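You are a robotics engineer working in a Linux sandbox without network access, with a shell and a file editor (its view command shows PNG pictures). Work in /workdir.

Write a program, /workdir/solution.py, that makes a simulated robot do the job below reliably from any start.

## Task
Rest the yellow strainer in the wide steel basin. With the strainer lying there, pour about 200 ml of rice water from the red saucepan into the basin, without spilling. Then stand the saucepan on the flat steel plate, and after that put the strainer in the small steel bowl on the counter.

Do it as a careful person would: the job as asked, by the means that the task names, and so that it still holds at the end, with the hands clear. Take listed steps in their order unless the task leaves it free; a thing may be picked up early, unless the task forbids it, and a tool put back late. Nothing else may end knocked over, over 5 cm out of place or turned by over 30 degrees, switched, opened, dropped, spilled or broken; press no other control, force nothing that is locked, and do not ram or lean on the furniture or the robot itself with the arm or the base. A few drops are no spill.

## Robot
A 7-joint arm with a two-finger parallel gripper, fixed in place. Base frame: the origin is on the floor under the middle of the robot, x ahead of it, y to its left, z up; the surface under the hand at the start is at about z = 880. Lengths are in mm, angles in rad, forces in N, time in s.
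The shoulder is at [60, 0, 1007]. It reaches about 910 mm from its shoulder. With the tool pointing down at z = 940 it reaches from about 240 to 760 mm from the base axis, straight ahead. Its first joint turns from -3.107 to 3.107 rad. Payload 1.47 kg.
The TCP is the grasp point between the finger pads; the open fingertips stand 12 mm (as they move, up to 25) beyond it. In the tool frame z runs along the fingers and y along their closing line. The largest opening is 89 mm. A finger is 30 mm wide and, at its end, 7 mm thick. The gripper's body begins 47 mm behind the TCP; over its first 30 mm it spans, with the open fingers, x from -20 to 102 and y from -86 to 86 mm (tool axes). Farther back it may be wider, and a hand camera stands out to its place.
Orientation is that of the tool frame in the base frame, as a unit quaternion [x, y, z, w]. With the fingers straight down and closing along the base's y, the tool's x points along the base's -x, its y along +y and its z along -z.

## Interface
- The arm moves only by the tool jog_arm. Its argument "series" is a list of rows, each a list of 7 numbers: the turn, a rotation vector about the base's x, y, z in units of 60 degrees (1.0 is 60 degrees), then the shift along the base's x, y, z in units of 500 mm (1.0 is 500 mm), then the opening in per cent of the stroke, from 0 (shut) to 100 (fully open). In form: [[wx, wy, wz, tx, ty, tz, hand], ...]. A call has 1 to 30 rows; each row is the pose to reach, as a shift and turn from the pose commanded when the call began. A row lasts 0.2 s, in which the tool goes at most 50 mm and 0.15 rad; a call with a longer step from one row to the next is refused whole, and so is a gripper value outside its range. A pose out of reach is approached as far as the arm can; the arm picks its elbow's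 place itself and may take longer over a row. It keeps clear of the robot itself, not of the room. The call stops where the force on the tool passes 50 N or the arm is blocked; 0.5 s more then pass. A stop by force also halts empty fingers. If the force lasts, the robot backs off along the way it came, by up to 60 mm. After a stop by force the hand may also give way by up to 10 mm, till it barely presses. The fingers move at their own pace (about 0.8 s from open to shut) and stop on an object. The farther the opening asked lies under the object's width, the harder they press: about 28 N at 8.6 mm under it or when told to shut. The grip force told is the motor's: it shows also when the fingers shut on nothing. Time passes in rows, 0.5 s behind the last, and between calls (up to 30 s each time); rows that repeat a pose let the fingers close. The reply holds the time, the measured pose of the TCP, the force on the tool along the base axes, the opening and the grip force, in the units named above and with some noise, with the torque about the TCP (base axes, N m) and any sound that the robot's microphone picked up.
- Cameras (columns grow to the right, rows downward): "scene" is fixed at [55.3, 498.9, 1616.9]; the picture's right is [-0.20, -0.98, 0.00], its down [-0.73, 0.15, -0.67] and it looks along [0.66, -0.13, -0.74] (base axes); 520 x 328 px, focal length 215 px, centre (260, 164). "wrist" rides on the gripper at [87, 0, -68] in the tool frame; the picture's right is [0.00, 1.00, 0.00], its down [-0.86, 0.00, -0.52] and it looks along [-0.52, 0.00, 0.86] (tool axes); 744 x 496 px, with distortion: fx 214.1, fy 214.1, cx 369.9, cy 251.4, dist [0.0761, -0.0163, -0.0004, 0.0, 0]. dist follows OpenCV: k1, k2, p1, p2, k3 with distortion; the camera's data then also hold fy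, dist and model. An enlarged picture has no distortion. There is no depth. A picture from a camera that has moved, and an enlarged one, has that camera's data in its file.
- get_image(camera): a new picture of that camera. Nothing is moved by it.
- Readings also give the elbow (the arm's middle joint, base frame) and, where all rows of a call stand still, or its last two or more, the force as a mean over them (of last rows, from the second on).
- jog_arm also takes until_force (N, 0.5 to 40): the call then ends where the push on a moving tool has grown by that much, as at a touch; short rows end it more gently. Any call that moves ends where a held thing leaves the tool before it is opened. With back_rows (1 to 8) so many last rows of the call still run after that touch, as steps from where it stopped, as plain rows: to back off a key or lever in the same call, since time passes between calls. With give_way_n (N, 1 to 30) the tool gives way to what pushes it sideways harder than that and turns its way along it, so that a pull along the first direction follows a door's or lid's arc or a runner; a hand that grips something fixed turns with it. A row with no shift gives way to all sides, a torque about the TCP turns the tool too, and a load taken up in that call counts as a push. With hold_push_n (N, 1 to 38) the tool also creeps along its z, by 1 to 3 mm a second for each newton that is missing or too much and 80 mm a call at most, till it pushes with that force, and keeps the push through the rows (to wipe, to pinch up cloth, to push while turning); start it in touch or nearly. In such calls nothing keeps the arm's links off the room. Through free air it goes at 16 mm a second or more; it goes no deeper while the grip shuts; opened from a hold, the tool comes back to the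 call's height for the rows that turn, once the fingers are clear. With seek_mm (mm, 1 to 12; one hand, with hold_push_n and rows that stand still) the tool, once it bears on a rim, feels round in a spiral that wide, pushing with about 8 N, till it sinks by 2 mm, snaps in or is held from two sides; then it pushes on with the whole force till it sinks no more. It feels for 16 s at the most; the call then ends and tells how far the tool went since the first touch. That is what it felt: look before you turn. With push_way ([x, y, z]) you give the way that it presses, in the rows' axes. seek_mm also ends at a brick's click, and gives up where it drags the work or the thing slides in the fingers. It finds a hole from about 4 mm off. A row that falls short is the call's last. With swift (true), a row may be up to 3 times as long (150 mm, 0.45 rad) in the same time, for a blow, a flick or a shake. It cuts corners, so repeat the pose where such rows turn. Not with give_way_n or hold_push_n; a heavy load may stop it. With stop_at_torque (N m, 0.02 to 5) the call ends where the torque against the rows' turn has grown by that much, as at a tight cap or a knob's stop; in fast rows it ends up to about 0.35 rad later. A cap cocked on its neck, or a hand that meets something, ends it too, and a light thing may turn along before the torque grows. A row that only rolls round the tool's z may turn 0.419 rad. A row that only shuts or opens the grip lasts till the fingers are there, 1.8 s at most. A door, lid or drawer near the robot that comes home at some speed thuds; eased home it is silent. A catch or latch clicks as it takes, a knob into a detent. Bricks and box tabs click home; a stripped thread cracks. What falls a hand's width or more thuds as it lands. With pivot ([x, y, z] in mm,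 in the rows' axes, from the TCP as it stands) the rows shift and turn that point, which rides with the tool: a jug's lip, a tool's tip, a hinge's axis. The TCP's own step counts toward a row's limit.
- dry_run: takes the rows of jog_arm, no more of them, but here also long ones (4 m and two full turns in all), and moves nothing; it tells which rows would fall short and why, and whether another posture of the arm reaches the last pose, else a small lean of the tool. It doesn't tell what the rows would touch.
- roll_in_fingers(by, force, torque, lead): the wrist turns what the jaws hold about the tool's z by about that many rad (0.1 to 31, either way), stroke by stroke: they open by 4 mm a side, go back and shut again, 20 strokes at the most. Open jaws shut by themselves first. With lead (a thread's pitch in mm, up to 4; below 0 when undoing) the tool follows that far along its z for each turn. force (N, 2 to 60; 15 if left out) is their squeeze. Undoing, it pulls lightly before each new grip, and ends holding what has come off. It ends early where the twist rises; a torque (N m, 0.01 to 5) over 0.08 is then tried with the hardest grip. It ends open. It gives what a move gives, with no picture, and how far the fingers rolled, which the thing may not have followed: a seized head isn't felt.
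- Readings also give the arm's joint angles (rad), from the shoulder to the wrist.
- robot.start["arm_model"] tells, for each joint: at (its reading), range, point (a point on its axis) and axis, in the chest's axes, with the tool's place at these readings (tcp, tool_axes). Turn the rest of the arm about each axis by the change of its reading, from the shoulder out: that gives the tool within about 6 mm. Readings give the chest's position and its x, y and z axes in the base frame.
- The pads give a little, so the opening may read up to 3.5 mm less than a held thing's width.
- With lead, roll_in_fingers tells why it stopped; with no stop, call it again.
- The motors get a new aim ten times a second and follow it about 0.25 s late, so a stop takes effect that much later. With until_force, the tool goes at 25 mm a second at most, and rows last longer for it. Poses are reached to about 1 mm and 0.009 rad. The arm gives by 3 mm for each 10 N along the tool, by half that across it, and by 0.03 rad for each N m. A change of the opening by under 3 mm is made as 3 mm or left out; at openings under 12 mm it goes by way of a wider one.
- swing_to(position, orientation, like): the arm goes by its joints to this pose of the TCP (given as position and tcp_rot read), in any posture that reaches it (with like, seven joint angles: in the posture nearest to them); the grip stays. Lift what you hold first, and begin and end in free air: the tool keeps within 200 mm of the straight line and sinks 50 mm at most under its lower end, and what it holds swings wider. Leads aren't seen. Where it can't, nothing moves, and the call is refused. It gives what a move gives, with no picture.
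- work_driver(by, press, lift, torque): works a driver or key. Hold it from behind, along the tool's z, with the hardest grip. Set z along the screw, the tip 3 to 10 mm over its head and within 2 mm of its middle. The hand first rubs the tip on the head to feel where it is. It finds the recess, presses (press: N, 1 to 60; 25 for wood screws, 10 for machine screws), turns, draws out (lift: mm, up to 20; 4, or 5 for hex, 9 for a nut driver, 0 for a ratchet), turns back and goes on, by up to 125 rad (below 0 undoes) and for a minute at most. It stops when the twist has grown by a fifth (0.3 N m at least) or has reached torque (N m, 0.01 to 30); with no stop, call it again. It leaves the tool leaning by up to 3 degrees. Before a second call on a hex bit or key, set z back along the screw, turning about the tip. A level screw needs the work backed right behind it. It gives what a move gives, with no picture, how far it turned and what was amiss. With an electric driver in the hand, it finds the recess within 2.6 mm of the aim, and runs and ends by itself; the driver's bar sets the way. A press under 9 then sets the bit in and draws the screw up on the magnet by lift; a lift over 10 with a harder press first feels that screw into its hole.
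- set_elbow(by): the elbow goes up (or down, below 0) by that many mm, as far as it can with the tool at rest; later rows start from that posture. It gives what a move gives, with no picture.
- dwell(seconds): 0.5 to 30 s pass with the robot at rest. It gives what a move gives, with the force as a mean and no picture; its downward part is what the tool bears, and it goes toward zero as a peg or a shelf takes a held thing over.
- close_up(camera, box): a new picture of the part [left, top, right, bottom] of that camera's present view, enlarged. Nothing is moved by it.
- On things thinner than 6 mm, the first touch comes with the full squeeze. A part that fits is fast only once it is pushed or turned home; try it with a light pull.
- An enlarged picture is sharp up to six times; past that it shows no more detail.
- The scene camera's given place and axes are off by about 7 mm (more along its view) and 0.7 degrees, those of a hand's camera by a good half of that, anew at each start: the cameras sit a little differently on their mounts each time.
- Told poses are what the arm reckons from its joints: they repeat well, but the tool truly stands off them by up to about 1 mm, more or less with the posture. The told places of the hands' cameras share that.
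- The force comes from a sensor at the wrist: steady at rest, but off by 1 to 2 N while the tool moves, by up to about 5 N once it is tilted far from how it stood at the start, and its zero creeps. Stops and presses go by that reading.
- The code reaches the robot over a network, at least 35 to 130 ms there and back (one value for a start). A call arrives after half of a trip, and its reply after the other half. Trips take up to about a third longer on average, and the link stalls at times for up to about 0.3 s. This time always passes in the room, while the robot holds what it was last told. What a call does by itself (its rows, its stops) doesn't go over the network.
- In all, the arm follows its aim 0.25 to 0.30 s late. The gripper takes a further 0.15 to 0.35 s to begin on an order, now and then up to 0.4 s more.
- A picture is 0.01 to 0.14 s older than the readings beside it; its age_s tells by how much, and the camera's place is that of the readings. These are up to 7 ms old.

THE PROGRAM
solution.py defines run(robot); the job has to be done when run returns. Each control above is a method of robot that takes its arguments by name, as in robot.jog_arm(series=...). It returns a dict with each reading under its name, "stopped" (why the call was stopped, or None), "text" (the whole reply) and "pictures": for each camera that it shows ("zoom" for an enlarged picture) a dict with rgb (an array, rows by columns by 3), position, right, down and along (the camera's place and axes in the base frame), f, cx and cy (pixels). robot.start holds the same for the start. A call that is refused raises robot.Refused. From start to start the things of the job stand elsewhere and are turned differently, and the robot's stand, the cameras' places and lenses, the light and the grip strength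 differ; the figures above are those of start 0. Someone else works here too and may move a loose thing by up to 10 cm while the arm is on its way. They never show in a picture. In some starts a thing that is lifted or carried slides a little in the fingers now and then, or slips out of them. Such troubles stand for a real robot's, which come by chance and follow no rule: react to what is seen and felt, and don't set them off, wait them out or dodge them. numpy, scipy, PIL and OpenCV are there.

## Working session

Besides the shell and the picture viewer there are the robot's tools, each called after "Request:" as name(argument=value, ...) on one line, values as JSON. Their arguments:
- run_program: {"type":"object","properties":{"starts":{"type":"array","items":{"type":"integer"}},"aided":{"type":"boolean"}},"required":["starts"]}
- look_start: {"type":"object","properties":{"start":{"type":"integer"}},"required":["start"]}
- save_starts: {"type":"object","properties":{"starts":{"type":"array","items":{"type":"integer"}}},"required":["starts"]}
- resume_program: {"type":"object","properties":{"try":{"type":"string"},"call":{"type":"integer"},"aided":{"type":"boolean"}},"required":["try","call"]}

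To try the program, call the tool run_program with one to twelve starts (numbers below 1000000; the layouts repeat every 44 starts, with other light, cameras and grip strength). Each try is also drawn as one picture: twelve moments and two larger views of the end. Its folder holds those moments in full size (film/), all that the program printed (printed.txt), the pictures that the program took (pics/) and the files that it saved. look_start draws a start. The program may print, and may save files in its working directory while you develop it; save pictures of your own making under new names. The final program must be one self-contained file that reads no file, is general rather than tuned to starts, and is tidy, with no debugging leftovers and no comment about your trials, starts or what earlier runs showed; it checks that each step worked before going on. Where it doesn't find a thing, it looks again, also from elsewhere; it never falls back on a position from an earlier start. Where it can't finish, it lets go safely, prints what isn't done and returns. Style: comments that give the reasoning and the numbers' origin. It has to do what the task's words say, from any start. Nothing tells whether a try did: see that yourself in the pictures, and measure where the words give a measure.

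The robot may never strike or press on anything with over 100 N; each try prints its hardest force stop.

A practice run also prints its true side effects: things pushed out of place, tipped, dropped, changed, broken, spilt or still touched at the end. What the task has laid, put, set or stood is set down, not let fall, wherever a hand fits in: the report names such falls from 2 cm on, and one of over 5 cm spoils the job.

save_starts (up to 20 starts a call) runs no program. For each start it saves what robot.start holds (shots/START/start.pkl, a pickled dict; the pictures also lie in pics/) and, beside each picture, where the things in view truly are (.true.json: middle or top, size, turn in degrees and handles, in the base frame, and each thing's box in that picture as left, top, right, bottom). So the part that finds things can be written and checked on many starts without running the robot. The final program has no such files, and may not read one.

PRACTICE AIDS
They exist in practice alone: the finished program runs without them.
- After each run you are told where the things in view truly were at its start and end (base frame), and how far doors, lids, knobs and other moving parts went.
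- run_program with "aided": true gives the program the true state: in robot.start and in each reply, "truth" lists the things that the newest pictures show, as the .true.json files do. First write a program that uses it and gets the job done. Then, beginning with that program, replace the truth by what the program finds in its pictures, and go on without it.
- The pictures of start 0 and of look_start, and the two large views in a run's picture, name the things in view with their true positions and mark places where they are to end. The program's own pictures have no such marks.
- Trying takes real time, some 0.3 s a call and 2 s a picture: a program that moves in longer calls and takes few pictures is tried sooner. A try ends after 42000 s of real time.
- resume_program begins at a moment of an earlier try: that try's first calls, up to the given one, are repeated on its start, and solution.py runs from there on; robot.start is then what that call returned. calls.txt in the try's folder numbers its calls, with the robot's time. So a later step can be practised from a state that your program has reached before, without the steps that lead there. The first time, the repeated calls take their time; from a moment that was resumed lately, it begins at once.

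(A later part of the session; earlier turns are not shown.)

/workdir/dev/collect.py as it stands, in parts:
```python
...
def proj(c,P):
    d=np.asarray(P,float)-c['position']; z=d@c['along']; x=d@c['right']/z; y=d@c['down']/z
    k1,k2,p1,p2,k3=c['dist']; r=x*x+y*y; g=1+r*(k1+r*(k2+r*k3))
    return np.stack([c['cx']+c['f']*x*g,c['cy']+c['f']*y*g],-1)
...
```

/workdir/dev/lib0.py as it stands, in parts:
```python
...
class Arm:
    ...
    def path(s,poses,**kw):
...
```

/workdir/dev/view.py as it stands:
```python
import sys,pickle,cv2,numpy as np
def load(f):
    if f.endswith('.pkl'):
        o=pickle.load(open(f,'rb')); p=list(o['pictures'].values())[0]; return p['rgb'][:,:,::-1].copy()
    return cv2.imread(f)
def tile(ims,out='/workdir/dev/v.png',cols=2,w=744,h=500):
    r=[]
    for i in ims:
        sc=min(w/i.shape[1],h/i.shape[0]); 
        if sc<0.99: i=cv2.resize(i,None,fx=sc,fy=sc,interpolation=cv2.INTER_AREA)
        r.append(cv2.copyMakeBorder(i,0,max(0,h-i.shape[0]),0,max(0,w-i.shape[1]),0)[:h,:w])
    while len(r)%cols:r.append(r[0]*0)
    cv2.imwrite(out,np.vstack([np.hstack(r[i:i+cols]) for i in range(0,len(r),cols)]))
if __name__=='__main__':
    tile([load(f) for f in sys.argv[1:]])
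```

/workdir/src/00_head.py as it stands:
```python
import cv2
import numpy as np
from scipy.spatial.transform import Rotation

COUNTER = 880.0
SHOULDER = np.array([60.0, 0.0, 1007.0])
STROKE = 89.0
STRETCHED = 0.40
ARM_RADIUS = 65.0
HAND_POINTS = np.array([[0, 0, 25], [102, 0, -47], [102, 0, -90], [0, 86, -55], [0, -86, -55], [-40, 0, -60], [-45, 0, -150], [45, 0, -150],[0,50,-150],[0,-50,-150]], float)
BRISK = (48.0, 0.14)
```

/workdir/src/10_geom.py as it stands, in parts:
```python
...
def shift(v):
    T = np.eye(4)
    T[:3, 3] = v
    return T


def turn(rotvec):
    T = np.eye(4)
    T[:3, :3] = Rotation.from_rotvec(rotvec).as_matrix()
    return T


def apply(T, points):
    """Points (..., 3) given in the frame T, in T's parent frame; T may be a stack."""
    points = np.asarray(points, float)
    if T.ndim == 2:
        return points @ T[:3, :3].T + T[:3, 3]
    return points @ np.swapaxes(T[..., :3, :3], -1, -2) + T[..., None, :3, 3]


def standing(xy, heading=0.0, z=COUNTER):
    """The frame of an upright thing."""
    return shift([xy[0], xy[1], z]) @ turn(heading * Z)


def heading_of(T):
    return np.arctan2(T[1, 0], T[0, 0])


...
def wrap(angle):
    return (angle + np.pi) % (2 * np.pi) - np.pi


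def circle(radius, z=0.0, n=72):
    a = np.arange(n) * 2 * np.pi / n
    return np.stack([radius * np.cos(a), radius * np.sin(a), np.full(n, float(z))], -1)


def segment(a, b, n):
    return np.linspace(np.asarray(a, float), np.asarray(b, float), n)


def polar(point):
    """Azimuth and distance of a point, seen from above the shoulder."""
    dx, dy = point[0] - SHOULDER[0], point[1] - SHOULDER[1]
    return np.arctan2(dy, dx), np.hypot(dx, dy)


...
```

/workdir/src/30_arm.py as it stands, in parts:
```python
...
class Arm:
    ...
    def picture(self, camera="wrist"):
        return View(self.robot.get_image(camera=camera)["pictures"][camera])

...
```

```bash
cd /workdir
cat > src/40_view.py <<'E'
# ---------------------------------------------------------------- pictures

class View:
    """A picture with its camera, and a mask of the pixels that show the room."""

    def __init__(self, picture):
        self.rgb = np.asarray(picture["rgb"], np.float32)
        self.position = np.asarray(picture["position"], float)
        self.axes = np.array([picture["right"], picture["down"], picture["along"]], float)
        self.focal = np.array([picture["f"], picture.get("fy") or picture["f"]], float)
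        self.centre = np.array([picture["cx"], picture["cy"]], float)
        self.dist = np.zeros(5) if picture.get("dist") is None else np.asarray(picture["dist"], float)
        self.free = np.ones(self.rgb.shape[:2], np.float32)
        # Green tells steel and the pan's grey lip from both the counter and the red wall;
        # its logarithm makes edges independent of the light.
        self.light = np.log(self.rgb[..., 1] + 12)
        red, green, blue = np.moveaxis(self.rgb, -1, 0)
        self.yellow = (np.minimum(red, green) - blue) / (green + 40)
        self.red = (red - green) / (red + green + 40)

    def project(self, points):
        """Pixels of base-frame points; those behind or far beside the camera land outside."""
        local = (np.asarray(points, float) - self.position) @ self.axes.T
        depth = np.maximum(local[..., 2], 1e-3)
        x, y = local[..., 0] / depth, local[..., 1] / depth
        k1, k2, p1, p2, k3 = self.dist
        r2 = np.minimum(x * x + y * y, 4.0)      # the lens model folds back beyond this
        gain = 1 + r2 * (k1 + r2 * (k2 + r2 * k3))
        if self.dist.any():
            x, y = (x * gain + 2 * p1 * x * y + p2 * (r2 + 2 * x * x),
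                    y * gain + 2 * p2 * x * y + p1 * (r2 + 2 * y * y))
        return np.clip(np.stack([x, y], -1) * self.focal + self.centre - 0.5, -5000, 5000)

    def sample(self, points, *images):
        """Each image's values at the points, and last whether the point is in sight."""
        uv = self.project(points).astype(np.float32)
        flat = uv.reshape(-1, 2)
        flat = np.pad(flat, ((0, -len(flat) % 1000), (0, 0))).reshape(-1, 1000, 2)
        count, shape = uv[..., 0].size, uv.shape[:-1]
        values = [cv2.remap(image, flat, None, cv2.INTER_LINEAR, borderMode=cv2.BORDER_REPLICATE)
                  for image in images]
        values.append(cv2.remap(self.free, flat, None, cv2.INTER_LINEAR) > 0.99)
        return [value.ravel()[:count].reshape(shape) for value in values]

    def hide(self, corners, margin):
        """Mask the convex body with these corners, grown by that many mm at its distance."""
        pairs = np.linspace(corners[:, None], corners[None], 5).reshape(-1, 3)
        pairs = pairs[(pairs - self.position) @ self.axes[2] > 5]
        if len(pairs) < 3:
            return
        hull = cv2.convexHull(self.project(pairs).round().astype(np.int32))
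        grow = margin * self.focal[0] / np.linalg.norm(corners.mean(0) - self.position)
        cv2.fillConvexPoly(self.free, hull, 0)
        cv2.polylines(self.free, [hull], True, 0, max(1, int(2 * grow)))

    def hide_hand(self, tool, width):
        """Mask the fingers, their links and the gripper's body."""
        def body(*outline, half=16):
            return apply(tool, [(x, y, z) for y, z in outline for x in (-half, half)])

        inner, tip = width / 2, fingertip(width)
        for side in (1, -1):
            self.hide(body((side * inner, tip), (side * (inner + 8), tip),
                           (side * inner, tip - 50), (side * (inner + 15), tip - 50)), 5)
            self.hide(body((side * (inner + 3), tip - 45), (side * (inner + 22), tip - 45),
                           (side * 10, -80), (side * (inner + 45), -70), half=18), 5)
        self.hide(body((-60, -62), (60, -62), (-60, -90), (60, -90), half=36), 3)


def fingertip(width):
    """How far the fingertips stand beyond the TCP: 24.3 mm shut (by touch), 12 mm open."""
    return 24.3 - 12.3 * (width / STROKE) ** 2


def grid(low, high, z, step):
    x, y = np.meshgrid(np.arange(low[0], high[0], step), np.arange(low[1], high[1], step))
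    return np.stack([x, y, np.full_like(x, z)], -1)


def rim_scores(views, vessel, low, high, step=2.0):
    """For each place between low and high, the share of a vessel's rim that shows there.

    Every rim is lighter inside than out, so the picture's slope points at its middle.
    """
    n = int(vessel.radius / step) + 3
    plane = grid(np.subtract(low, n * step), np.add(high, n * step), COUNTER + vessel.height, step)
    x, y = np.meshgrid(np.arange(-n, n + 1.0), np.arange(-n, n + 1.0))
    distance = np.hypot(x, y) + 1e-9
    ring = np.maximum(0, 1 - np.abs(distance - vessel.radius / step))
    ring /= ring.sum()
    total, sight = 0, 0
    for view in views:
        light, seen = view.sample(plane, view.light)
        seen = cv2.erode(seen.astype(np.float32), np.ones((5, 5)))
        light = cv2.GaussianBlur(light, (0, 0), 1.5 / step)
        gx, gy = (cv2.Sobel(light, cv2.CV_32F, *order) / (8 * step) for order in ((1, 0), (0, 1)))
        weight = seen / (np.hypot(gx, gy) + 0.04)        # strong edges all count alike
        score = -(cv2.filter2D(gx * weight, -1, ring * x / distance)
                  + cv2.filter2D(gy * weight, -1, ring * y / distance))
        if len(views) > 1:                               # views disagree by the camera's error
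            score = cv2.dilate(score, np.ones((5, 5))) * 0.95 + score * 0.05
        total, sight = total + score, sight + cv2.filter2D(seen, -1, ring)
    inner = np.s_[n:-n, n:-n]
    return plane[inner][..., :2], (total / (sight + 0.25))[inner]


def find_edges(view, image, points, normals, reach):
    """Along each normal, where the image falls most steeply: offset in mm, and the fall."""
    offsets = np.arange(-reach - 1.5, reach + 1.51, 0.25)
    values, seen = view.sample(points[:, None] + offsets[:, None] * normals[:, None], image)
    fall = cv2.GaussianBlur(values[:, :-12] - values[:, 12:], (0, 0), sigmaX=2, sigmaY=0.01)
    best = fall.argmax(1)
    inside = seen.all(1) & (best > 0) & (best < fall.shape[1] - 1)
    return offsets[6:-6][best], np.where(inside, fall.max(1), 0)


def robust_fit(A, b, scale, prior=None):
    """Least squares that gives up on points over a few scales off; also returns the inliers."""
    weight = np.ones(len(b))
    prior = np.diag(np.full(A.shape[1], 1e-6) if prior is None else prior)
    for width in (8, 4, 2, 1, 1, 1):
        solution = np.linalg.solve(A.T @ (A * weight[:, None]) + prior, A.T @ (b * weight))
        weight = 1 / (1 + ((b - A @ solution) / (scale * width)) ** 2) ** 2
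    return solution, np.abs(b - A @ solution) < 2 * scale


def fit_rim(view, vessel, centre):
    """Refine a rim's middle on its edge; None unless enough of the right circle shows."""
    normals = circle(1.0, n=120)
    radius = vessel.radius
    for reach in (6, 3):
        points = np.r_[centre, COUNTER + vessel.height] + radius * normals
        offsets, falls = find_edges(view, view.light, points, normals, reach)
        good = falls > 0.12
        if good.sum() < 30:
            return None
        A = np.c_[normals[good, :2], np.ones(good.sum())]
        change, inliers = robust_fit(A, offsets[good], 0.7, prior=[1e-6, 1e-6, 3.0])
        centre, radius = centre + change[:2], radius + change[2]
    in_sight = view.sample(points)[0].sum()
    if inliers.sum() < max(30, 0.55 * in_sight) or abs(radius / vessel.radius - 1) > 0.045:
        return None
    return centre, radius, inliers.sum() / in_sight
E
cat >> src/00_head.py <<'E'
from collections import namedtuple
Vessel = namedtuple("Vessel", "name radius height")
BASIN = Vessel("steel basin", 99.5, 78.5)
BOWL = Vessel("steel bowl", 66.0, 53.0)
PLATE = Vessel("steel plate", 104.0, 19.0)
PAN = Vessel("saucepan", 80.5, 75.0)
E
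cat > dev/ev.py <<'E'
import glob,pickle,time,sys,re
sys.path.insert(0,'/workdir/dev')
for f in sorted(glob.glob('/workdir/src/[0-4]*.py')): exec(compile(open(f).read(),f,'exec'))
np.set_printoptions(precision=2,suppress=True,linewidth=170)
def mk(e):
    v=View(e['pic']); v.hide_hand(e['pose'],89); return v
def tpos(tr,name):
    t=tr[name]; y=np.radians(t['yaw']); off={'saucepan':76,'strainer':43}.get(name,0)
    return np.array(t['centre'][:2])-off*np.array([np.cos(y),np.sin(y)]),y
def datasets():
    for f in sorted(glob.glob('/workdir/runs/*/data.pkl')): yield f.split('/')[-2][4:],pickle.load(open(f,'rb'))
E
cat > dev/t3.py <<'E'
exec(open('/workdir/dev/ev.py').read())
from view import tile
ims=[]
for name,d in datasets():
    vs=[mk(d[k]) for k in d if k.startswith('survey')]; tr=d['scene']['truth']; s=name.ljust(8); t=time.time()
    if name in('start0','start3'): ims.append((vs[0].rgb*(0.4+0.6*vs[0].free[...,None])+80*(1-vs[0].free[...,None])*[1,0,0])[:,:,::-1].astype(np.uint8))
    for V in (BASIN,PLATE,BOWL,PAN):
        P,S=rim_scores(vs,V,(-150,-800),(1000,1000)); c,_=tpos(tr,V.name); near=np.linalg.norm(P-c,axis=-1)<20
        v=mk(d[V.name]); P2,S2=rim_scores([v],V,c-130,c+130); c2=P2.reshape(-1,2)[S2.argmax()]; r=fit_rim(v,V,c2)
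        s+=f" |{V.name[-5:]} {S[near].max():.2f}/{S[~near].max():.2f} {S2.max():.2f}/{S2[np.linalg.norm(P2-c2,axis=-1)>15].max():.2f} "
        if r: 
            az,_=polar(c); e=r[0]-c; s+=f"{e@[np.cos(az),np.sin(az)]:4.1f} {e@[-np.sin(az),np.cos(az)]:4.1f} r{r[1]-V.radius:4.1f} {r[2]:.2f}"
        else: s+='NONE'
    print(s,f'{time.time()-t:.1f}')
tile(ims)
E
python3 dev/t3.py
```

```text
start0   |basin 0.62/0.37 0.61/0.17 -0.0 -5.7 r 0.5 0.94 |plate 0.55/0.43 0.56/0.21 -0.4 -6.1 r 1.2 0.97 | bowl 0.53/0.48 0.45/0.27  0.3 -5.4 r 1.7 0.92 |cepan 0.54/0.34 0.39/0.24  0.2 -6.1 r-1.4 0.83 1.8
start10  |basin 0.41/0.34 0.38/0.13  4.9  0.0 r 3.9 0.84 |plate 0.48/0.40 0.27/0.24 NONE | bowl 0.47/0.51 0.27/0.25 NONE |cepan 0.39/0.29 0.25/0.21 NONE 1.8
start5   |basin 0.57/0.36 0.38/0.25 NONE |plate 0.50/0.31 0.24/0.21  0.2 -1.0 r 3.7 0.95 | bowl 0.46/0.54 0.25/0.22 NONE |cepan 0.59/0.34 0.38/0.21  0.9 -1.1 r 1.1 0.86 1.8
start1   |basin 0.55/0.29 0.38/0.24  1.5  1.4 r 3.0 0.78 |plate 0.50/0.30 0.33/0.21 NONE | bowl 0.43/0.48 0.25/0.21 NONE |cepan 0.50/0.38 0.41/0.25  1.7  1.8 r 0.9 0.85 2.3
start11  |basin 0.47/0.23 0.38/0.14 -5.5  1.2 r 3.6 0.92 |plate 0.43/0.31 0.25/0.22 -5.0  1.7 r 3.4 0.96 | bowl 0.48/0.57 0.24/0.24 NONE |cepan 0.58/0.33 0.45/0.24 -5.1  0.2 r 0.6 0.91 2.4
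start12  |basin 0.58/0.29 0.64/0.16  0.7  0.2 r 0.7 1.00 |plate 0.57/0.37 0.53/0.21  1.3  0.1 r 1.6 0.97 | bowl 0.53/0.55 0.36/0.21  1.9  0.6 r 2.0 0.86 |cepan 0.61/0.29 0.37/0.24  1.1  2.0 r-1.2 0.83 2.3
start2   |basin 0.53/0.33 0.53/0.17 -2.9 -6.0 r 2.4 1.00 |plate 0.67/0.33 0.32/0.19 -4.3 -5.8 r 2.5 0.97 | bowl 0.57/0.51 0.31/0.22 -3.8 -4.9 r 2.5 0.93 |cepan 0.51/0.34 0.51/0.22 -3.7 -4.0 r 0.7 0.94 2.2
start23  |basin 0.60/0.28 0.46/0.16 -2.8  3.8 r 1.8 0.85 |plate 0.51/0.27 0.48/0.21 -3.1  3.9 r 2.4 0.96 | bowl 0.51/0.49 0.33/0.24 -2.5  3.4 r 2.5 0.91 |cepan 0.59/0.35 0.51/0.21 -1.6  3.2 r-0.3 0.93 2.2
start27  |basin 0.52/0.28 0.48/0.18  0.2 -2.7 r 2.8 1.00 |plate 0.56/0.24 0.37/0.18 NONE | bowl 0.50/0.54 0.33/0.19 NONE |cepan 0.58/0.30 0.45/0.21  1.2 -3.2 r 0.5 0.89 2.2
start3   |basin 0.43/0.29 0.33/0.16  9.1  1.4 r 3.5 0.97 |plate 0.41/0.39 0.24/0.19 NONE | bowl 0.47/0.51 0.27/0.24 NONE |cepan 0.52/0.35 0.40/0.22 10.4  0.5 r 1.0 0.90 2.3
start4   |basin 0.58/0.29 0.44/0.14 -1.0 -1.3 r 3.0 0.96 |plate 0.55/0.24 0.37/0.19 NONE | bowl 0.47/0.52 0.28/0.27 NONE |cepan 0.45/0.32 0.48/0.27 -2.4 -3.0 r 0.8 0.89 2.4
start6   |basin 0.55/0.27 0.49/0.14 -3.4 -2.5 r 2.9 0.97 |plate 0.44/0.26 0.28/0.24 -3.8 -2.7 r 3.5 0.88 | bowl 0.49/0.56 0.33/0.24 NONE |cepan 0.55/0.31 0.45/0.20 -3.4 -2.4 r 0.5 0.92 2.4
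start7   |basin 0.60/0.25 0.60/0.13 -0.0 -5.1 r 1.2 0.97 |plate 0.57/0.26 0.51/0.19 -1.2 -5.7 r 1.7 0.95 | bowl 0.50/0.48 0.42/0.25 -0.5 -4.8 r 2.0 0.94 |cepan 0.50/0.35 0.49/0.25  0.8 -4.9 r-0.4 0.89 2.2
start8   |basin 0.65/0.30 0.51/0.13  0.9  0.8 r 1.7 0.93 |plate 0.59/0.24 0.38/0.21  1.0  1.0 r 2.2 0.97 | bowl 0.58/0.49 0.40/0.19  1.2  1.8 r 2.3 0.97 |cepan 0.54/0.29 0.48/0.22  0.4  0.4 r-0.2 0.86 2.2
start9   |basin 0.65/0.31 0.64/0.15  2.1 -5.0 r 1.0 0.98 |plate 0.63/0.40 0.54/0.20  2.8 -6.1 r 1.6 0.96 | bowl 0.54/0.50 0.41/0.23  2.5 -6.1 r 2.0 0.90 |cepan 0.49/0.33 0.47/0.22  1.9 -6.0 r-0.6 0.86 2.2
```

View /workdir/dev/v.png

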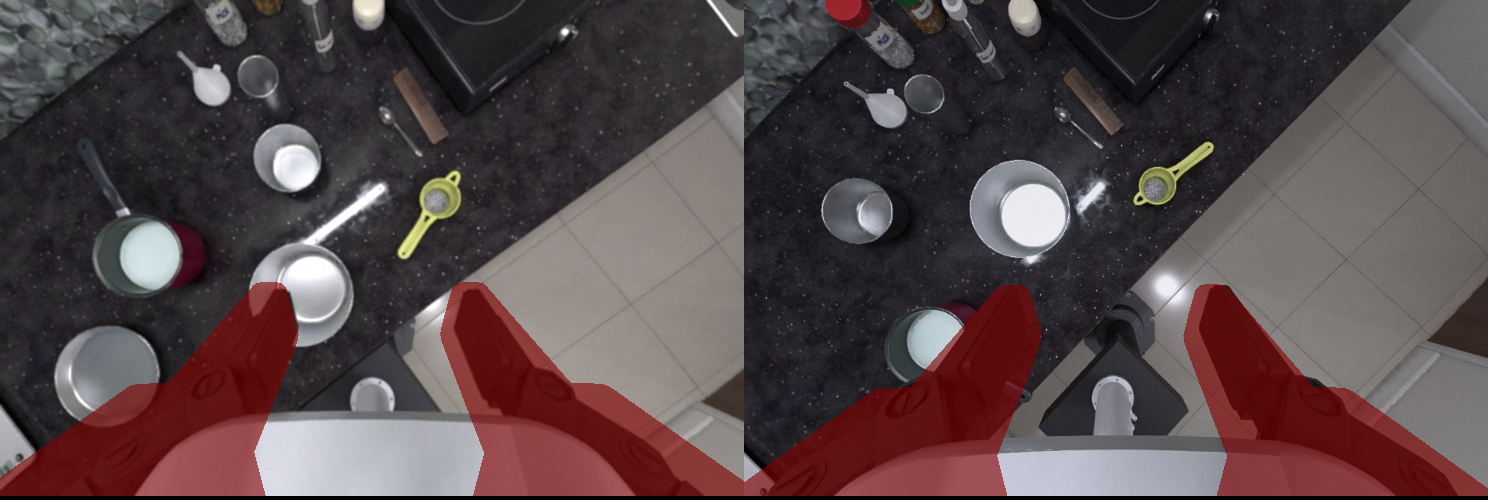

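```bash
cd /workdir; python3 - <<'E'
s=open('src/40_view.py').read()
s=s.replace("""self.hide(body((-60, -62), (60, -62), (-60, -90), (60, -90), half=36), 3)""","""self.hide(body((-55, -56), (55, -56), (-55, -90), (55, -90), half=38), 1)""")
s=s.replace('''    def project(self, points):''','''    def correct(self, error):
        """Apply a mounting error: a shift and a turn, both in the camera's own axes."""
        self.position = self.position + error[:3] @ self.axes
        self.axes = Rotation.from_rotvec(error[3:]).as_matrix() @ self.axes

    def project(self, points):''')
s=s.replace("light = cv2.GaussianBlur(light, (0, 0), 1.5 / step)","light = cv2.GaussianBlur(light, (0, 0), 1.0)")
s=s.replace("(np.hypot(gx, gy) + 0.04) ","(np.hypot(gx, gy) + 0.03) ")
s=s.replace("score = cv2.dilate(score, np.ones((5, 5))) * 0.95 + score * 0.05","score = 0.9 * cv2.dilate(score, np.ones((5, 5))) + 0.1 * score")
i=s.index("def find_edges")
s=s[:i]+'''def find_edges(view, image, points, normals, reach):
    """Along each normal, where the image falls most steeply: offset in mm, and by what share."""
    offsets = np.arange(-reach - 1.5, reach + 1.51, 0.25)
    values, seen = view.sample(points[:, None] + offsets[:, None] * normals[:, None], image)
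    values = cv2.GaussianBlur(values, (0, 0), sigmaX=2, sigmaY=0.01)
    before, after = values[:, :-12], values[:, 12:]
    best = (before - after).argmax(1)
    rows = np.arange(len(points))
    share = (before - after)[rows, best] / (before[rows, best] + 12)
    inside = seen.all(1) & (best > 0) & (best < before.shape[1] - 1)
    return offsets[6:-6][best], np.where(inside, share, 0)


def robust_fit(A, b, scale, prior):
    """Least squares that gives up on points a few scales off; also returns the inliers."""
    weight = np.ones(len(b))
    for width in (8, 4, 2, 1, 1, 1):
        solution = np.linalg.solve(A.T @ (A * weight[:, None]) + np.diag(prior), A.T @ (b * weight))
        weight = 1 / (1 + ((b - A @ solution) / (scale * width)) ** 2) ** 2
    return solution, np.abs(b - A @ solution) < 2 * scale


def fit_rim(view, vessel, centre, reach=6):
    """A rim's middle and its edge points; None unless enough of the right circle shows."""
    normals = circle(1.0, n=120)
    radius = vessel.radius
    for reach in (reach, 4, 3):
        points = np.r_[centre, COUNTER + vessel.height] + radius * normals
        offsets, falls = find_edges(view, view.rgb[..., 1], points, normals, reach)
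        good = np.flatnonzero(falls > 0.1)
        if len(good) < 35:
            return None
        A = np.c_[normals[good, :2], np.ones(len(good))]
        change, inliers = robust_fit(A, offsets[good], 0.8, prior=[1e-3, 1e-3, 3.0])
        centre, radius = centre + change[:2], radius + change[2]
    in_sight = view.sample(points)[0].sum()
    if inliers.sum() < max(35, 0.55 * in_sight) or abs(radius / vessel.radius - 1) > 0.05:
        return None
    return centre, (points + offsets[:, None] * normals)[good[inliers]]


def find_rim(view, vessel, near, reach):
    """A vessel within reach (mm) of a place, as fit_rim gives it."""
    places, scores = rim_scores([view], vessel, near - reach, near + reach)
    return fit_rim(view, vessel, places.reshape(-1, 2)[scores.argmax()])


def mounting_error(views, places):
    """The hand camera's error that makes the rims agree between the views."""
    vessels, sightings = list(places), []
    for view in views:
        for i, vessel in enumerate(vessels):
            found = find_rim(view, vessel, places[vessel], 20)
            if found:
                sightings.append((view, i, (found[1][::3] - view.position) @ view.axes.T))

    def misfit(unknowns):
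        error, things = unknowns[:6], unknowns[6:].reshape(-1, 3)
        spin = Rotation.from_rotvec(error[3:]).as_matrix()
        # The priors are the stated mounting errors; an edge shows within a mm of its rim.
        out = [error / ([5.0] * 3 + [0.008] * 3), things[:, 2] / 0.3, things[:, :2].ravel() / 50]
        for view, i, rays in sightings:
            eye, rays = view.position + error[:3] @ view.axes, rays @ spin @ view.axes
            hits = eye[:2] + rays[:, :2] * (COUNTER + vessels[i].height - eye[2]) / rays[:, 2:]
            out.append(np.linalg.norm(hits - places[vessels[i]] - things[i, :2], axis=1)
                       - vessels[i].radius - things[i, 2])
        return np.concatenate(out)

    return least_squares(misfit, np.zeros(6 + 3 * len(vessels)), loss="soft_l1", x_scale="jac").x[:6]
'''
open('src/40_view.py','w').write(s)
E
echo "from scipy.optimize import least_squares, minimize" >> src/00_head.py
cat > dev/t3.py <<'E'
exec(open('/workdir/dev/ev.py').read())
cal={}
for name,d in datasets():
    vs=[mk(d[k]) for k in d if k.startswith('survey')]; tr=d['scene']['truth']; s=name.ljust(8); t=time.time()
    st=pickle.load(open(f'/workdir/shots/{name[5:]}/start.pkl','rb')); T=shift(st['position']); T[:3,:3]=Rotation.from_quat(st['tcp_rot']).as_matrix()
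    v0=mk(dict(pic=st['pictures']['wrist'],pose=T))
    places={}; s2=''
    for V in (BASIN,PLATE,PAN,BOWL):
        P,S=rim_scores(vs,V,(-150,-800),(1000,1000),3.0); c,_=tpos(tr,V.name); near=np.linalg.norm(P-c,axis=-1)<20
        for W,p in places.items(): S[np.linalg.norm(P-p,axis=-1)<V.radius+W.radius-40]=0
        places[V]=P.reshape(-1,2)[S.argmax()]; s2+=f" {S[near].max():.2f}/{S[~near].max():.2f}"
    err=mounting_error(vs+[v0],places); cal[name]=err
    for V in places:
        c,_=tpos(tr,V.name); v=mk(d[V.name]); v.correct(err); r=find_rim(v,V,c,130)
        if r: 
            az,_=polar(c); e=r[0]-c; s+=f"|{e@[np.cos(az),np.sin(az)]:4.1f} {e@[-np.sin(az),np.cos(az)]:4.1f} r{np.linalg.norm(r[1][:,:2]-r[0],axis=1).mean()-V.radius:4.1f} {len(r[1]):3d}"
        else: s+='|NONE'
    print(s,s2,err[:3].round(0),np.degrees(err[3:]).round(1),f'{time.time()-t:.1f}')
pickle.dump(cal,open('/workdir/dev/cal.pkl','wb'))
E
python3 dev/t3.py
```

```text
start0  | 0.5 -1.0 r 2.3 115| 0.0 -1.1 r 2.7 116|-0.5 -0.7 r 0.1 100| 0.8 -0.6 r 2.8 110  0.63/0.47 0.64/0.54 0.58/0.40 0.65/0.41 [-3.  1. -7.] [-0.   0.4 -0.1] 1.6
start10 | 0.6 -0.2 r 1.6 120| 0.5 -0.1 r 1.8 118| 0.7  0.1 r-0.4 100| 0.8 -0.0 r 2.0 114  0.52/0.30 0.57/0.55 0.46/0.35 0.62/0.42 [-1.  1.  8.] [ 0.3 -0.4  0.8] 1.1
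start5  | 1.1  0.7 r 1.5 117| 0.4  0.0 r 1.5 116|-0.4  0.4 r-0.9 105| 0.6  0.2 r 1.8 111  0.60/0.37 0.57/0.38 0.58/0.32 0.59/0.33 [-2. -4.  6.] [ 0.3 -0.1 -0. ] 1.1
start1  |-0.2  0.2 r 2.1  94|NONE| 0.3  0.4 r 0.2 105| 0.7  0.5 r 2.6 112  0.61/0.37 0.60/0.44 0.51/0.43 0.57/0.43 [1. 1. 2.] [ 0.1 -0.1  0.1] 1.3
start11 |-0.3  0.7 r 2.1 115| 0.2  1.3 r 2.5 116|-0.0  0.7 r-0.1 109|-0.5  0.7 r 2.5 116  0.50/0.35 0.58/0.44 0.60/0.46 0.63/0.40 [ 0. -4.  2.] [-0.2  0.  -0.2] 1.4
start12 | 0.4 -0.7 r 2.3 120| 0.5 -0.8 r 2.8 117| 0.9 -0.3 r-0.0  99| 1.2 -0.2 r 2.8 104  0.67/0.36 0.67/0.46 0.62/0.34 0.64/0.36 [ 1. -1. -6.] [ 0.4  0.1 -0.4] 1.4
start2  |-0.7 -0.3 r 1.5 120|-1.4  0.2 r 1.7 117|-0.4  1.0 r-0.4 111|-1.5  0.9 r 1.9 110  0.59/0.41 0.70/0.57 0.48/0.44 0.69/0.49 [-4.  1.  4.] [-0.7  0.3  0.1] 1.3
start23 |-0.5  2.4 r 2.0 104|-1.1  2.4 r 2.7 115|-0.2  1.9 r 0.1 113|-0.2  1.9 r 2.7 111  0.63/0.41 0.62/0.41 0.60/0.38 0.65/0.35 [ 1. -2. -3.] [ 0.1 -0.2  0.5] 1.4
start27 | 0.8 -0.7 r 2.1 120| 0.0 -1.1 r 2.7 120| 1.6 -0.6 r 0.0 107| 1.0 -0.1 r 2.6 120  0.63/0.36 0.67/0.44 0.60/0.43 0.64/0.46 [-1.  0.  1.] [-0.1  0.1  0.4] 1.3
start3  | 0.6  0.5 r 2.2 117| 0.1  0.2 r 2.4 113| 1.2 -0.3 r-0.0 109| 0.1  0.5 r 2.5 108  0.59/0.46 0.50/0.48 0.55/0.43 0.61/0.52 [-1.  6.  4.] [ 0.2 -0.3  0. ] 1.3
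start4  | 2.6  1.1 r 2.0 116|NONE| 1.7 -1.4 r-0.1 108| 2.4 -0.2 r 2.6 112  0.64/0.45 0.64/0.31 0.47/0.45 0.61/0.50 [-2. -3.  2.] [-0.2 -0.   0.1] 1.4
start6  | 1.1  0.2 r 1.8 117| 0.5 -0.2 r 2.3 106| 0.3  0.3 r-0.2 110| 1.0  0.3 r 2.5 112  0.60/0.35 0.54/0.33 0.58/0.35 0.62/0.43 [-3. -5.  2.] [ 0.  -0.1 -0. ] 1.4
start7  | 0.6 -1.5 r 2.0 117|-0.8 -1.8 r 2.4 114| 0.1 -1.9 r 0.1 106| 0.0 -1.2 r 2.5 115  0.61/0.41 0.62/0.50 0.54/0.38 0.61/0.39 [-1. -1. -4.] [ 0.1  0.5 -0.5] 1.4
start8  | 1.5  0.2 r 2.2 112| 1.0  0.6 r 2.5 117| 1.4 -0.4 r 0.0 103| 1.5  1.1 r 2.6 116  0.67/0.33 0.67/0.37 0.52/0.34 0.69/0.33 [ 2. -2. -3.] [0.4 0.2 0. ] 1.3
start9  | 0.0  1.4 r 2.2 120| 0.3  0.2 r 2.5 115| 0.5  0.1 r 0.2 103| 0.2  0.2 r 2.5 108  0.69/0.48 0.65/0.54 0.50/0.44 0.66/0.50 [-6.  2. -4.] [0.2 0.1 0.2] 1.3
```

```bash
cd /workdir; sed -i 's/"steel basin", 99.5/"steel basin", 101.7/; s/"steel bowl", 66.0/"steel bowl", 68.5/; s/"steel plate", 104.0/"steel plate", 106.5/' src/00_head.py
python3 - <<'E'
s=open('/workdir/src/40_view.py').read()
s=s.replace('''    places, scores = rim_scores([view], vessel, near - reach, near + reach)
    return fit_rim(view, vessel, places.reshape(-1, 2)[scores.argmax()])
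''','''    places, scores = rim_scores([view], vessel, near - reach, near + reach)
    fits = []
    for _ in range(3):                                   # a glint can outscore the rim
        peak = places.reshape(-1, 2)[scores.argmax()]
        scores[np.linalg.norm(places - peak, axis=-1) < 8] = -1
        fits.append(fit_rim(view, vessel, peak))
    return max(filter(None, fits), key=lambda fit: len(fit[1]), default=None)
''')
open('/workdir/src/40_view.py','w').write(s)
E
cat > src/45_things.py <<'E'
# ---------------------------------------------------------------- the strainer and the pan

def strainer_outline():
    """Points and outward normals of the strainer's flat top.

    Its frame sits in the middle of the cup's mouth, x along the handle.
    """
    cup = circle(1.0, n=48)
    cup = cup[np.abs(cup[:, 1]) > 0.5]                   # handle and loop cover the rest
    end = circle(1.0, n=14)
    tip, loop = end[end[:, 0] > 0.3], end[end[:, 0] < -0.3]
    points = [CUP_RADIUS * cup, 13 * tip + (STRAINER_TIP - 13) * X, 13 * loop - 53 * X]
    normals = [cup, tip, loop]
    for side in (1, -1):
        points.append(segment([58, 12.5 * side, 0], [138, 13.5 * side, 0], 14))
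        normals.append(np.tile(side * Y, (14, 1)))
    return np.concatenate(points), np.concatenate(normals)


def strainer_frames(xy, headings, z, tilts):
    """Strainer frames with the handle raised by the tilts; the arguments broadcast."""
    x, y, headings, z, tilts = np.broadcast_arrays(xy[..., 0], xy[..., 1], headings, z, tilts)
    T = np.tile(np.eye(4), (x.size, 1, 1))
    T[:, :3, :3] = Rotation.from_euler("ZY", np.c_[headings.ravel(), -tilts.ravel()]).as_matrix()
    T[:, :3, 3] = np.c_[x.ravel(), y.ravel(), z.ravel()]
    return T


def resting_in(vessel, centre, xy, headings):
    """Frames of the strainer with its cup on a vessel's floor and its handle on the rim."""
    offset = xy - centre
    along = offset[..., 0] * np.cos(headings) + offset[..., 1] * np.sin(headings)
    across = (offset ** 2).sum(-1) - along ** 2
    to_rim = np.maximum(np.sqrt(np.maximum((vessel.radius - 3) ** 2 - across, 0)) - along, 45)
    tilts = 0.2
    for _ in range(8):
        mouth = FLOOR + CUP_DEPTH * np.cos(tilts) + CUP_FOOT * np.sin(tilts)
        tilts = np.arctan2(vessel.height + HANDLE_THICKNESS - mouth, to_rim)
    return strainer_frames(xy, headings, COUNTER + mouth, tilts)


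def strainer_scores(view, frames):
    """How well each frame puts yellow inside the outline and none outside; 1 is perfect."""
    points, normals = strainer_outline()
    yellow = cv2.GaussianBlur(np.clip((view.yellow - 0.15) / 0.2, 0, 1), (0, 0), 1.0)
    inside, seen = view.sample(apply(frames, points - 4 * normals), yellow)
    outside, seen_too = view.sample(apply(frames, points + 7 * normals), yellow)
    seen &= seen_too
    return ((inside - outside) * seen).sum(1) / (seen.sum(1) + 6)


def fit_strainer(view, frames, freedom):
    """The best of these frames, refined on the outline; None if the outline isn't there.

    freedom: how far the refining may shift (mm) and turn (rad) it, in its own axes.
    """
    frame = frames[strainer_scores(view, frames).argmax()]
    points, normals = strainer_outline()
    yellow = 255 * np.clip(view.yellow, 0, 0.6) * np.minimum(view.rgb[..., 1] / 160, 1)
    moved = np.zeros(6)
    for reach in (9, 5, 3, 3):
        offsets, falls = find_edges(view, yellow, apply(frame, points), normals @ frame[:3, :3].T, reach)
        good = falls > 0.2
        if good.sum() < 16:
            return None
        # A point that moves shows where its ray from the camera meets the top's plane.
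        rays = points - apply(np.linalg.inv(frame), view.position)
        effect = normals - Z * ((normals * rays).sum(1) / rays[:, 2])[:, None]
        A = np.c_[effect, np.cross(points, effect)][good]
        total, inliers = robust_fit(A, offsets[good] + A @ moved, 0.8, 2.0 / np.square(freedom))
        frame = frame @ shift((total - moved)[:3]) @ turn((total - moved)[3:])
        moved = total
    in_sight = view.sample(apply(frame, points))[0].sum()
    return frame if inliers.sum() >= max(16, 0.5 * in_sight) else None


def spread(centre, reach, step, turns=48):
    """Places round a centre, and headings, shaped to broadcast against each other."""
    places = grid(centre - reach, centre + reach + 1, 0.0, step)[..., :2].reshape(-1, 1, 2)
    return places, np.arange(turns) * 2 * np.pi / turns


def find_strainer_on_counter(view, low, high):
    """The strainer's frame where it stands on the counter between low and high, or None."""
    plane = grid(low, high, COUNTER + CUP_DEPTH, 3.0)
    yellow, red, seen = view.sample(plane, view.yellow, view.red)
    blobs = ((yellow > 0.25) & (red < 0.08) & seen).astype(np.uint8)
    _, _, stats, middles = cv2.connectedComponentsWithStats(blobs)
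    for i in 1 + np.argsort(-stats[1:, cv2.CC_STAT_AREA])[:3]:
        if stats[i, cv2.CC_STAT_AREA] * 9 < 2500:        # the whole top has about 7000 mm2
            break
        places, headings = spread(np.add(low, 3.0 * middles[i]), 48, 6.0)
        frame = fit_strainer(view, strainer_frames(places, headings, COUNTER + CUP_DEPTH, 0.0),
                             [20, 20, 1.5, 0.015, 0.015, 0.3])
        if frame is not None:
            return frame
    return None


def find_strainer_in(view, vessel, centre):
    places, headings = spread(centre, vessel.radius - 45, 6.0)
    return fit_strainer(view, resting_in(vessel, centre, places, headings), [20, 20, 3, 0.05, 0.04, 0.3])


def handle_scores(view, centre):
    """For headings a degree apart, the evidence that the pan's handle points there."""
    frames = strainer_frames(centre, np.radians(np.arange(360)), COUNTER, 0.0)
    light = cv2.medianBlur(view.light, 3)
    blue = cv2.medianBlur(np.log((view.rgb[..., 2] + 12) / (view.rgb[..., 0] + 12)), 3)

    def strips(radii, half, gap):
        """Light and blueness on the handle and on either side, for each heading and radius."""
        heights = np.interp(radii, *HANDLE_RISE)
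        lanes = np.array([-gap - 3, -gap, -half, 0, half, gap, gap + 3])
        points = np.stack(np.broadcast_arrays(radii[:, None], lanes, heights[:, None]), -1)
        values = view.sample(apply(frames, points.reshape(-1, 3)), light, blue)
        lights, blues, seen = (v.reshape(360, len(radii), 7) for v in values)
        return [[v[..., 2:5].mean(-1) - v[..., side].mean(-1) for side in (np.s_[:2], np.s_[5:])]
                for v in (lights, blues)], lights[..., 2:5].mean(-1), seen.all(-1)

    # The steel bracket is lighter than both its sides; the grip is dark and bluish.
    (steps, _), _, seen = strips(np.arange(84.0, 93, 2), 5, 14)
    bracket = (np.clip(np.minimum(*steps), 0, 1) * seen).mean(1)
    (steps, tints), level, seen = strips(np.arange(102.0, 222, 4), 6, 16)
    marks = np.clip(np.minimum(*tints) / 0.08, -0.5, 1) + np.clip(np.minimum(*np.abs(steps)) / 0.3, 0, 1)
    return bracket + (marks * seen * (level < np.log(170))).mean(1)


def find_pan(view, near, reach):
    """The pan's frame (middle of its foot, x along the handle), or None."""
    found = find_rim(view, PAN, near, reach)
    if not found:
        return None
    scores = handle_scores(view, found[0])
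    best = scores.argmax()
    away = np.abs(wrap(np.radians(np.arange(360) - best))) > 0.3
    if scores[best] < 0.6 or scores[best] < 1.4 * scores[away].max():
        return None
    return standing(found[0], np.radians(best))
E
cat >> src/00_head.py <<'E'
FLOOR = 4.0
CUP_RADIUS, CUP_DEPTH, CUP_FOOT, STRAINER_TIP, HANDLE_THICKNESS = 41.0, 40.0, 28.0, 152.0, 5.0
HANDLE_RISE = ([85, 130, 175, 232], [67, 76, 82, 83])
E
cat > dev/t4.py <<'E'
exec(open('/workdir/dev/ev.py').read())
for name,d in datasets():
    vs=[mk(d[k]) for k in d if k.startswith('survey')]; tr=d['scene']['truth']; s=name.ljust(8); t=time.time()
    st=pickle.load(open(f'/workdir/shots/{name[5:]}/start.pkl','rb')); T=shift(st['position']); T[:3,:3]=Rotation.from_quat(st['tcp_rot']).as_matrix()
    v0=mk(dict(pic=st['pictures']['wrist'],pose=T))
    places={V:tpos(tr,V.name)[0]+3 for V in (BASIN,PLATE,PAN,BOWL)}
    err=mounting_error(vs+[v0],places)
    def cv(k):
        v=mk(d[k]); v.correct(err); return v
    for V in places:
        c,_=tpos(tr,V.name); r=find_rim(cv(V.name),V,c,130)
        s+=f"|{np.linalg.norm(r[0]-c):3.1f} r{np.linalg.norm(r[1][:,:2]-r[0],axis=1).mean()-V.radius:4.1f}" if r else '|NONE'
    c,y=tpos(tr,'saucepan'); s+=' H'
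    for k in ['saucepan','panzoom']:
        v=cv(k); r=find_rim(v,PAN,c,130); sc=handle_scores(v,r[0]); b=sc.argmax(); aw=np.abs(wrap(np.radians(np.arange(360)-b)))>.3
        s+=f" {np.degrees(wrap(np.radians(b)-y)):3.0f} {sc[b]:.2f}/{sc[aw].max():.2f}"
    c,y=tpos(tr,'strainer'); s+=' S'
    for k in [k for k in d if k.startswith('survey')]+['strainer']:
        F=find_strainer_on_counter(cv(k),(-150,-800),(1000,1000))
        s+=' -' if F is None else f" {np.linalg.norm(F[:2,3]-c):.0f},{np.degrees(wrap(heading_of(F)-y)):.0f}"
    print(s,f'z{F[2,3]:.0f} {time.time()-t:.1f}')
E
python3 dev/t4.py
```

```text
start0  |1.2 r 0.1|1.2 r 0.2|1.1 r 0.1|0.9 r 0.3 H   0 2.55/0.62   0 2.56/0.66 S - - - 1,-0 z921 1.2
start10 |0.7 r-0.1|0.7 r-0.1|0.4 r 0.0|0.9 r-0.2 H   0 2.88/1.12   0 2.88/1.17 S 1,0 4,1 - 0,0 z921 1.1
start5  |0.8 r 0.3|0.2 r-0.0|0.4 r-0.0|0.3 r-0.1 H   0 2.99/1.14   0 2.99/1.35 S 1,0 4,-2 - 1,0 z921 1.2
start1  |0.4 r 0.0|0.5 r 0.5|0.4 r 0.2|0.7 r 0.2 H   0 1.76/0.88   0 1.73/0.91 S - 3,-2 - 3,-1 0,-0 z921 1.3
start11 |0.9 r-0.1|1.3 r 0.0|0.8 r-0.1|1.0 r 0.0 H   0 2.74/0.97   0 2.80/0.90 S 2,-0 - - - 1,-0 z921 1.4
start12 |0.8 r 0.1|1.0 r 0.4|1.1 r 0.0|1.3 r 0.3 H   0 2.95/0.55   0 2.96/0.49 S 4,1 - - 3,1 1,-0 z921 1.6
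start2  |0.7 r-0.7|1.4 r-0.8|1.0 r-0.4|1.7 r-0.6 H   0 2.64/0.74   0 2.62/0.79 S 2,1 1,1 1,-0 1,0 1,1 z920 1.5
start23 |2.4 r-0.2|2.6 r 0.1|1.8 r 0.0|1.8 r 0.2 H   0 2.25/1.16   0 2.30/1.26 S 3,-2 2,-0 2,-0 - 1,-0 z921 1.4
start27 |1.0 r-0.1|1.1 r 0.1|1.6 r 0.0|1.0 r 0.1 H   0 2.83/1.07   0 2.90/1.01 S 1,-1 1,-0 1,-0 1,-1 1,0 z920 1.5
start3  |0.4 r-0.2|0.4 r-0.3|0.7 r-0.1|0.5 r-0.2 H   0 2.94/1.27   0 2.94/1.28 S 1,1 1,1 - - 1,1 z920 1.2
start4  |2.1 r-0.3|1.1 r 0.3|1.3 r-0.2|1.4 r 0.0 H   1 2.02/0.62   1 2.04/0.60 S - 3,0 - 3,1 1,-0 z921 1.5Traceback (most recent call last):
  File "/workdir/dev/t4.py", line 21, in <module>
    print(s,f'z{F[2,3]:.0f} {time.time()-t:.1f}')
                ~^^^^^
TypeError: 'NoneType' object is not subscriptable
```

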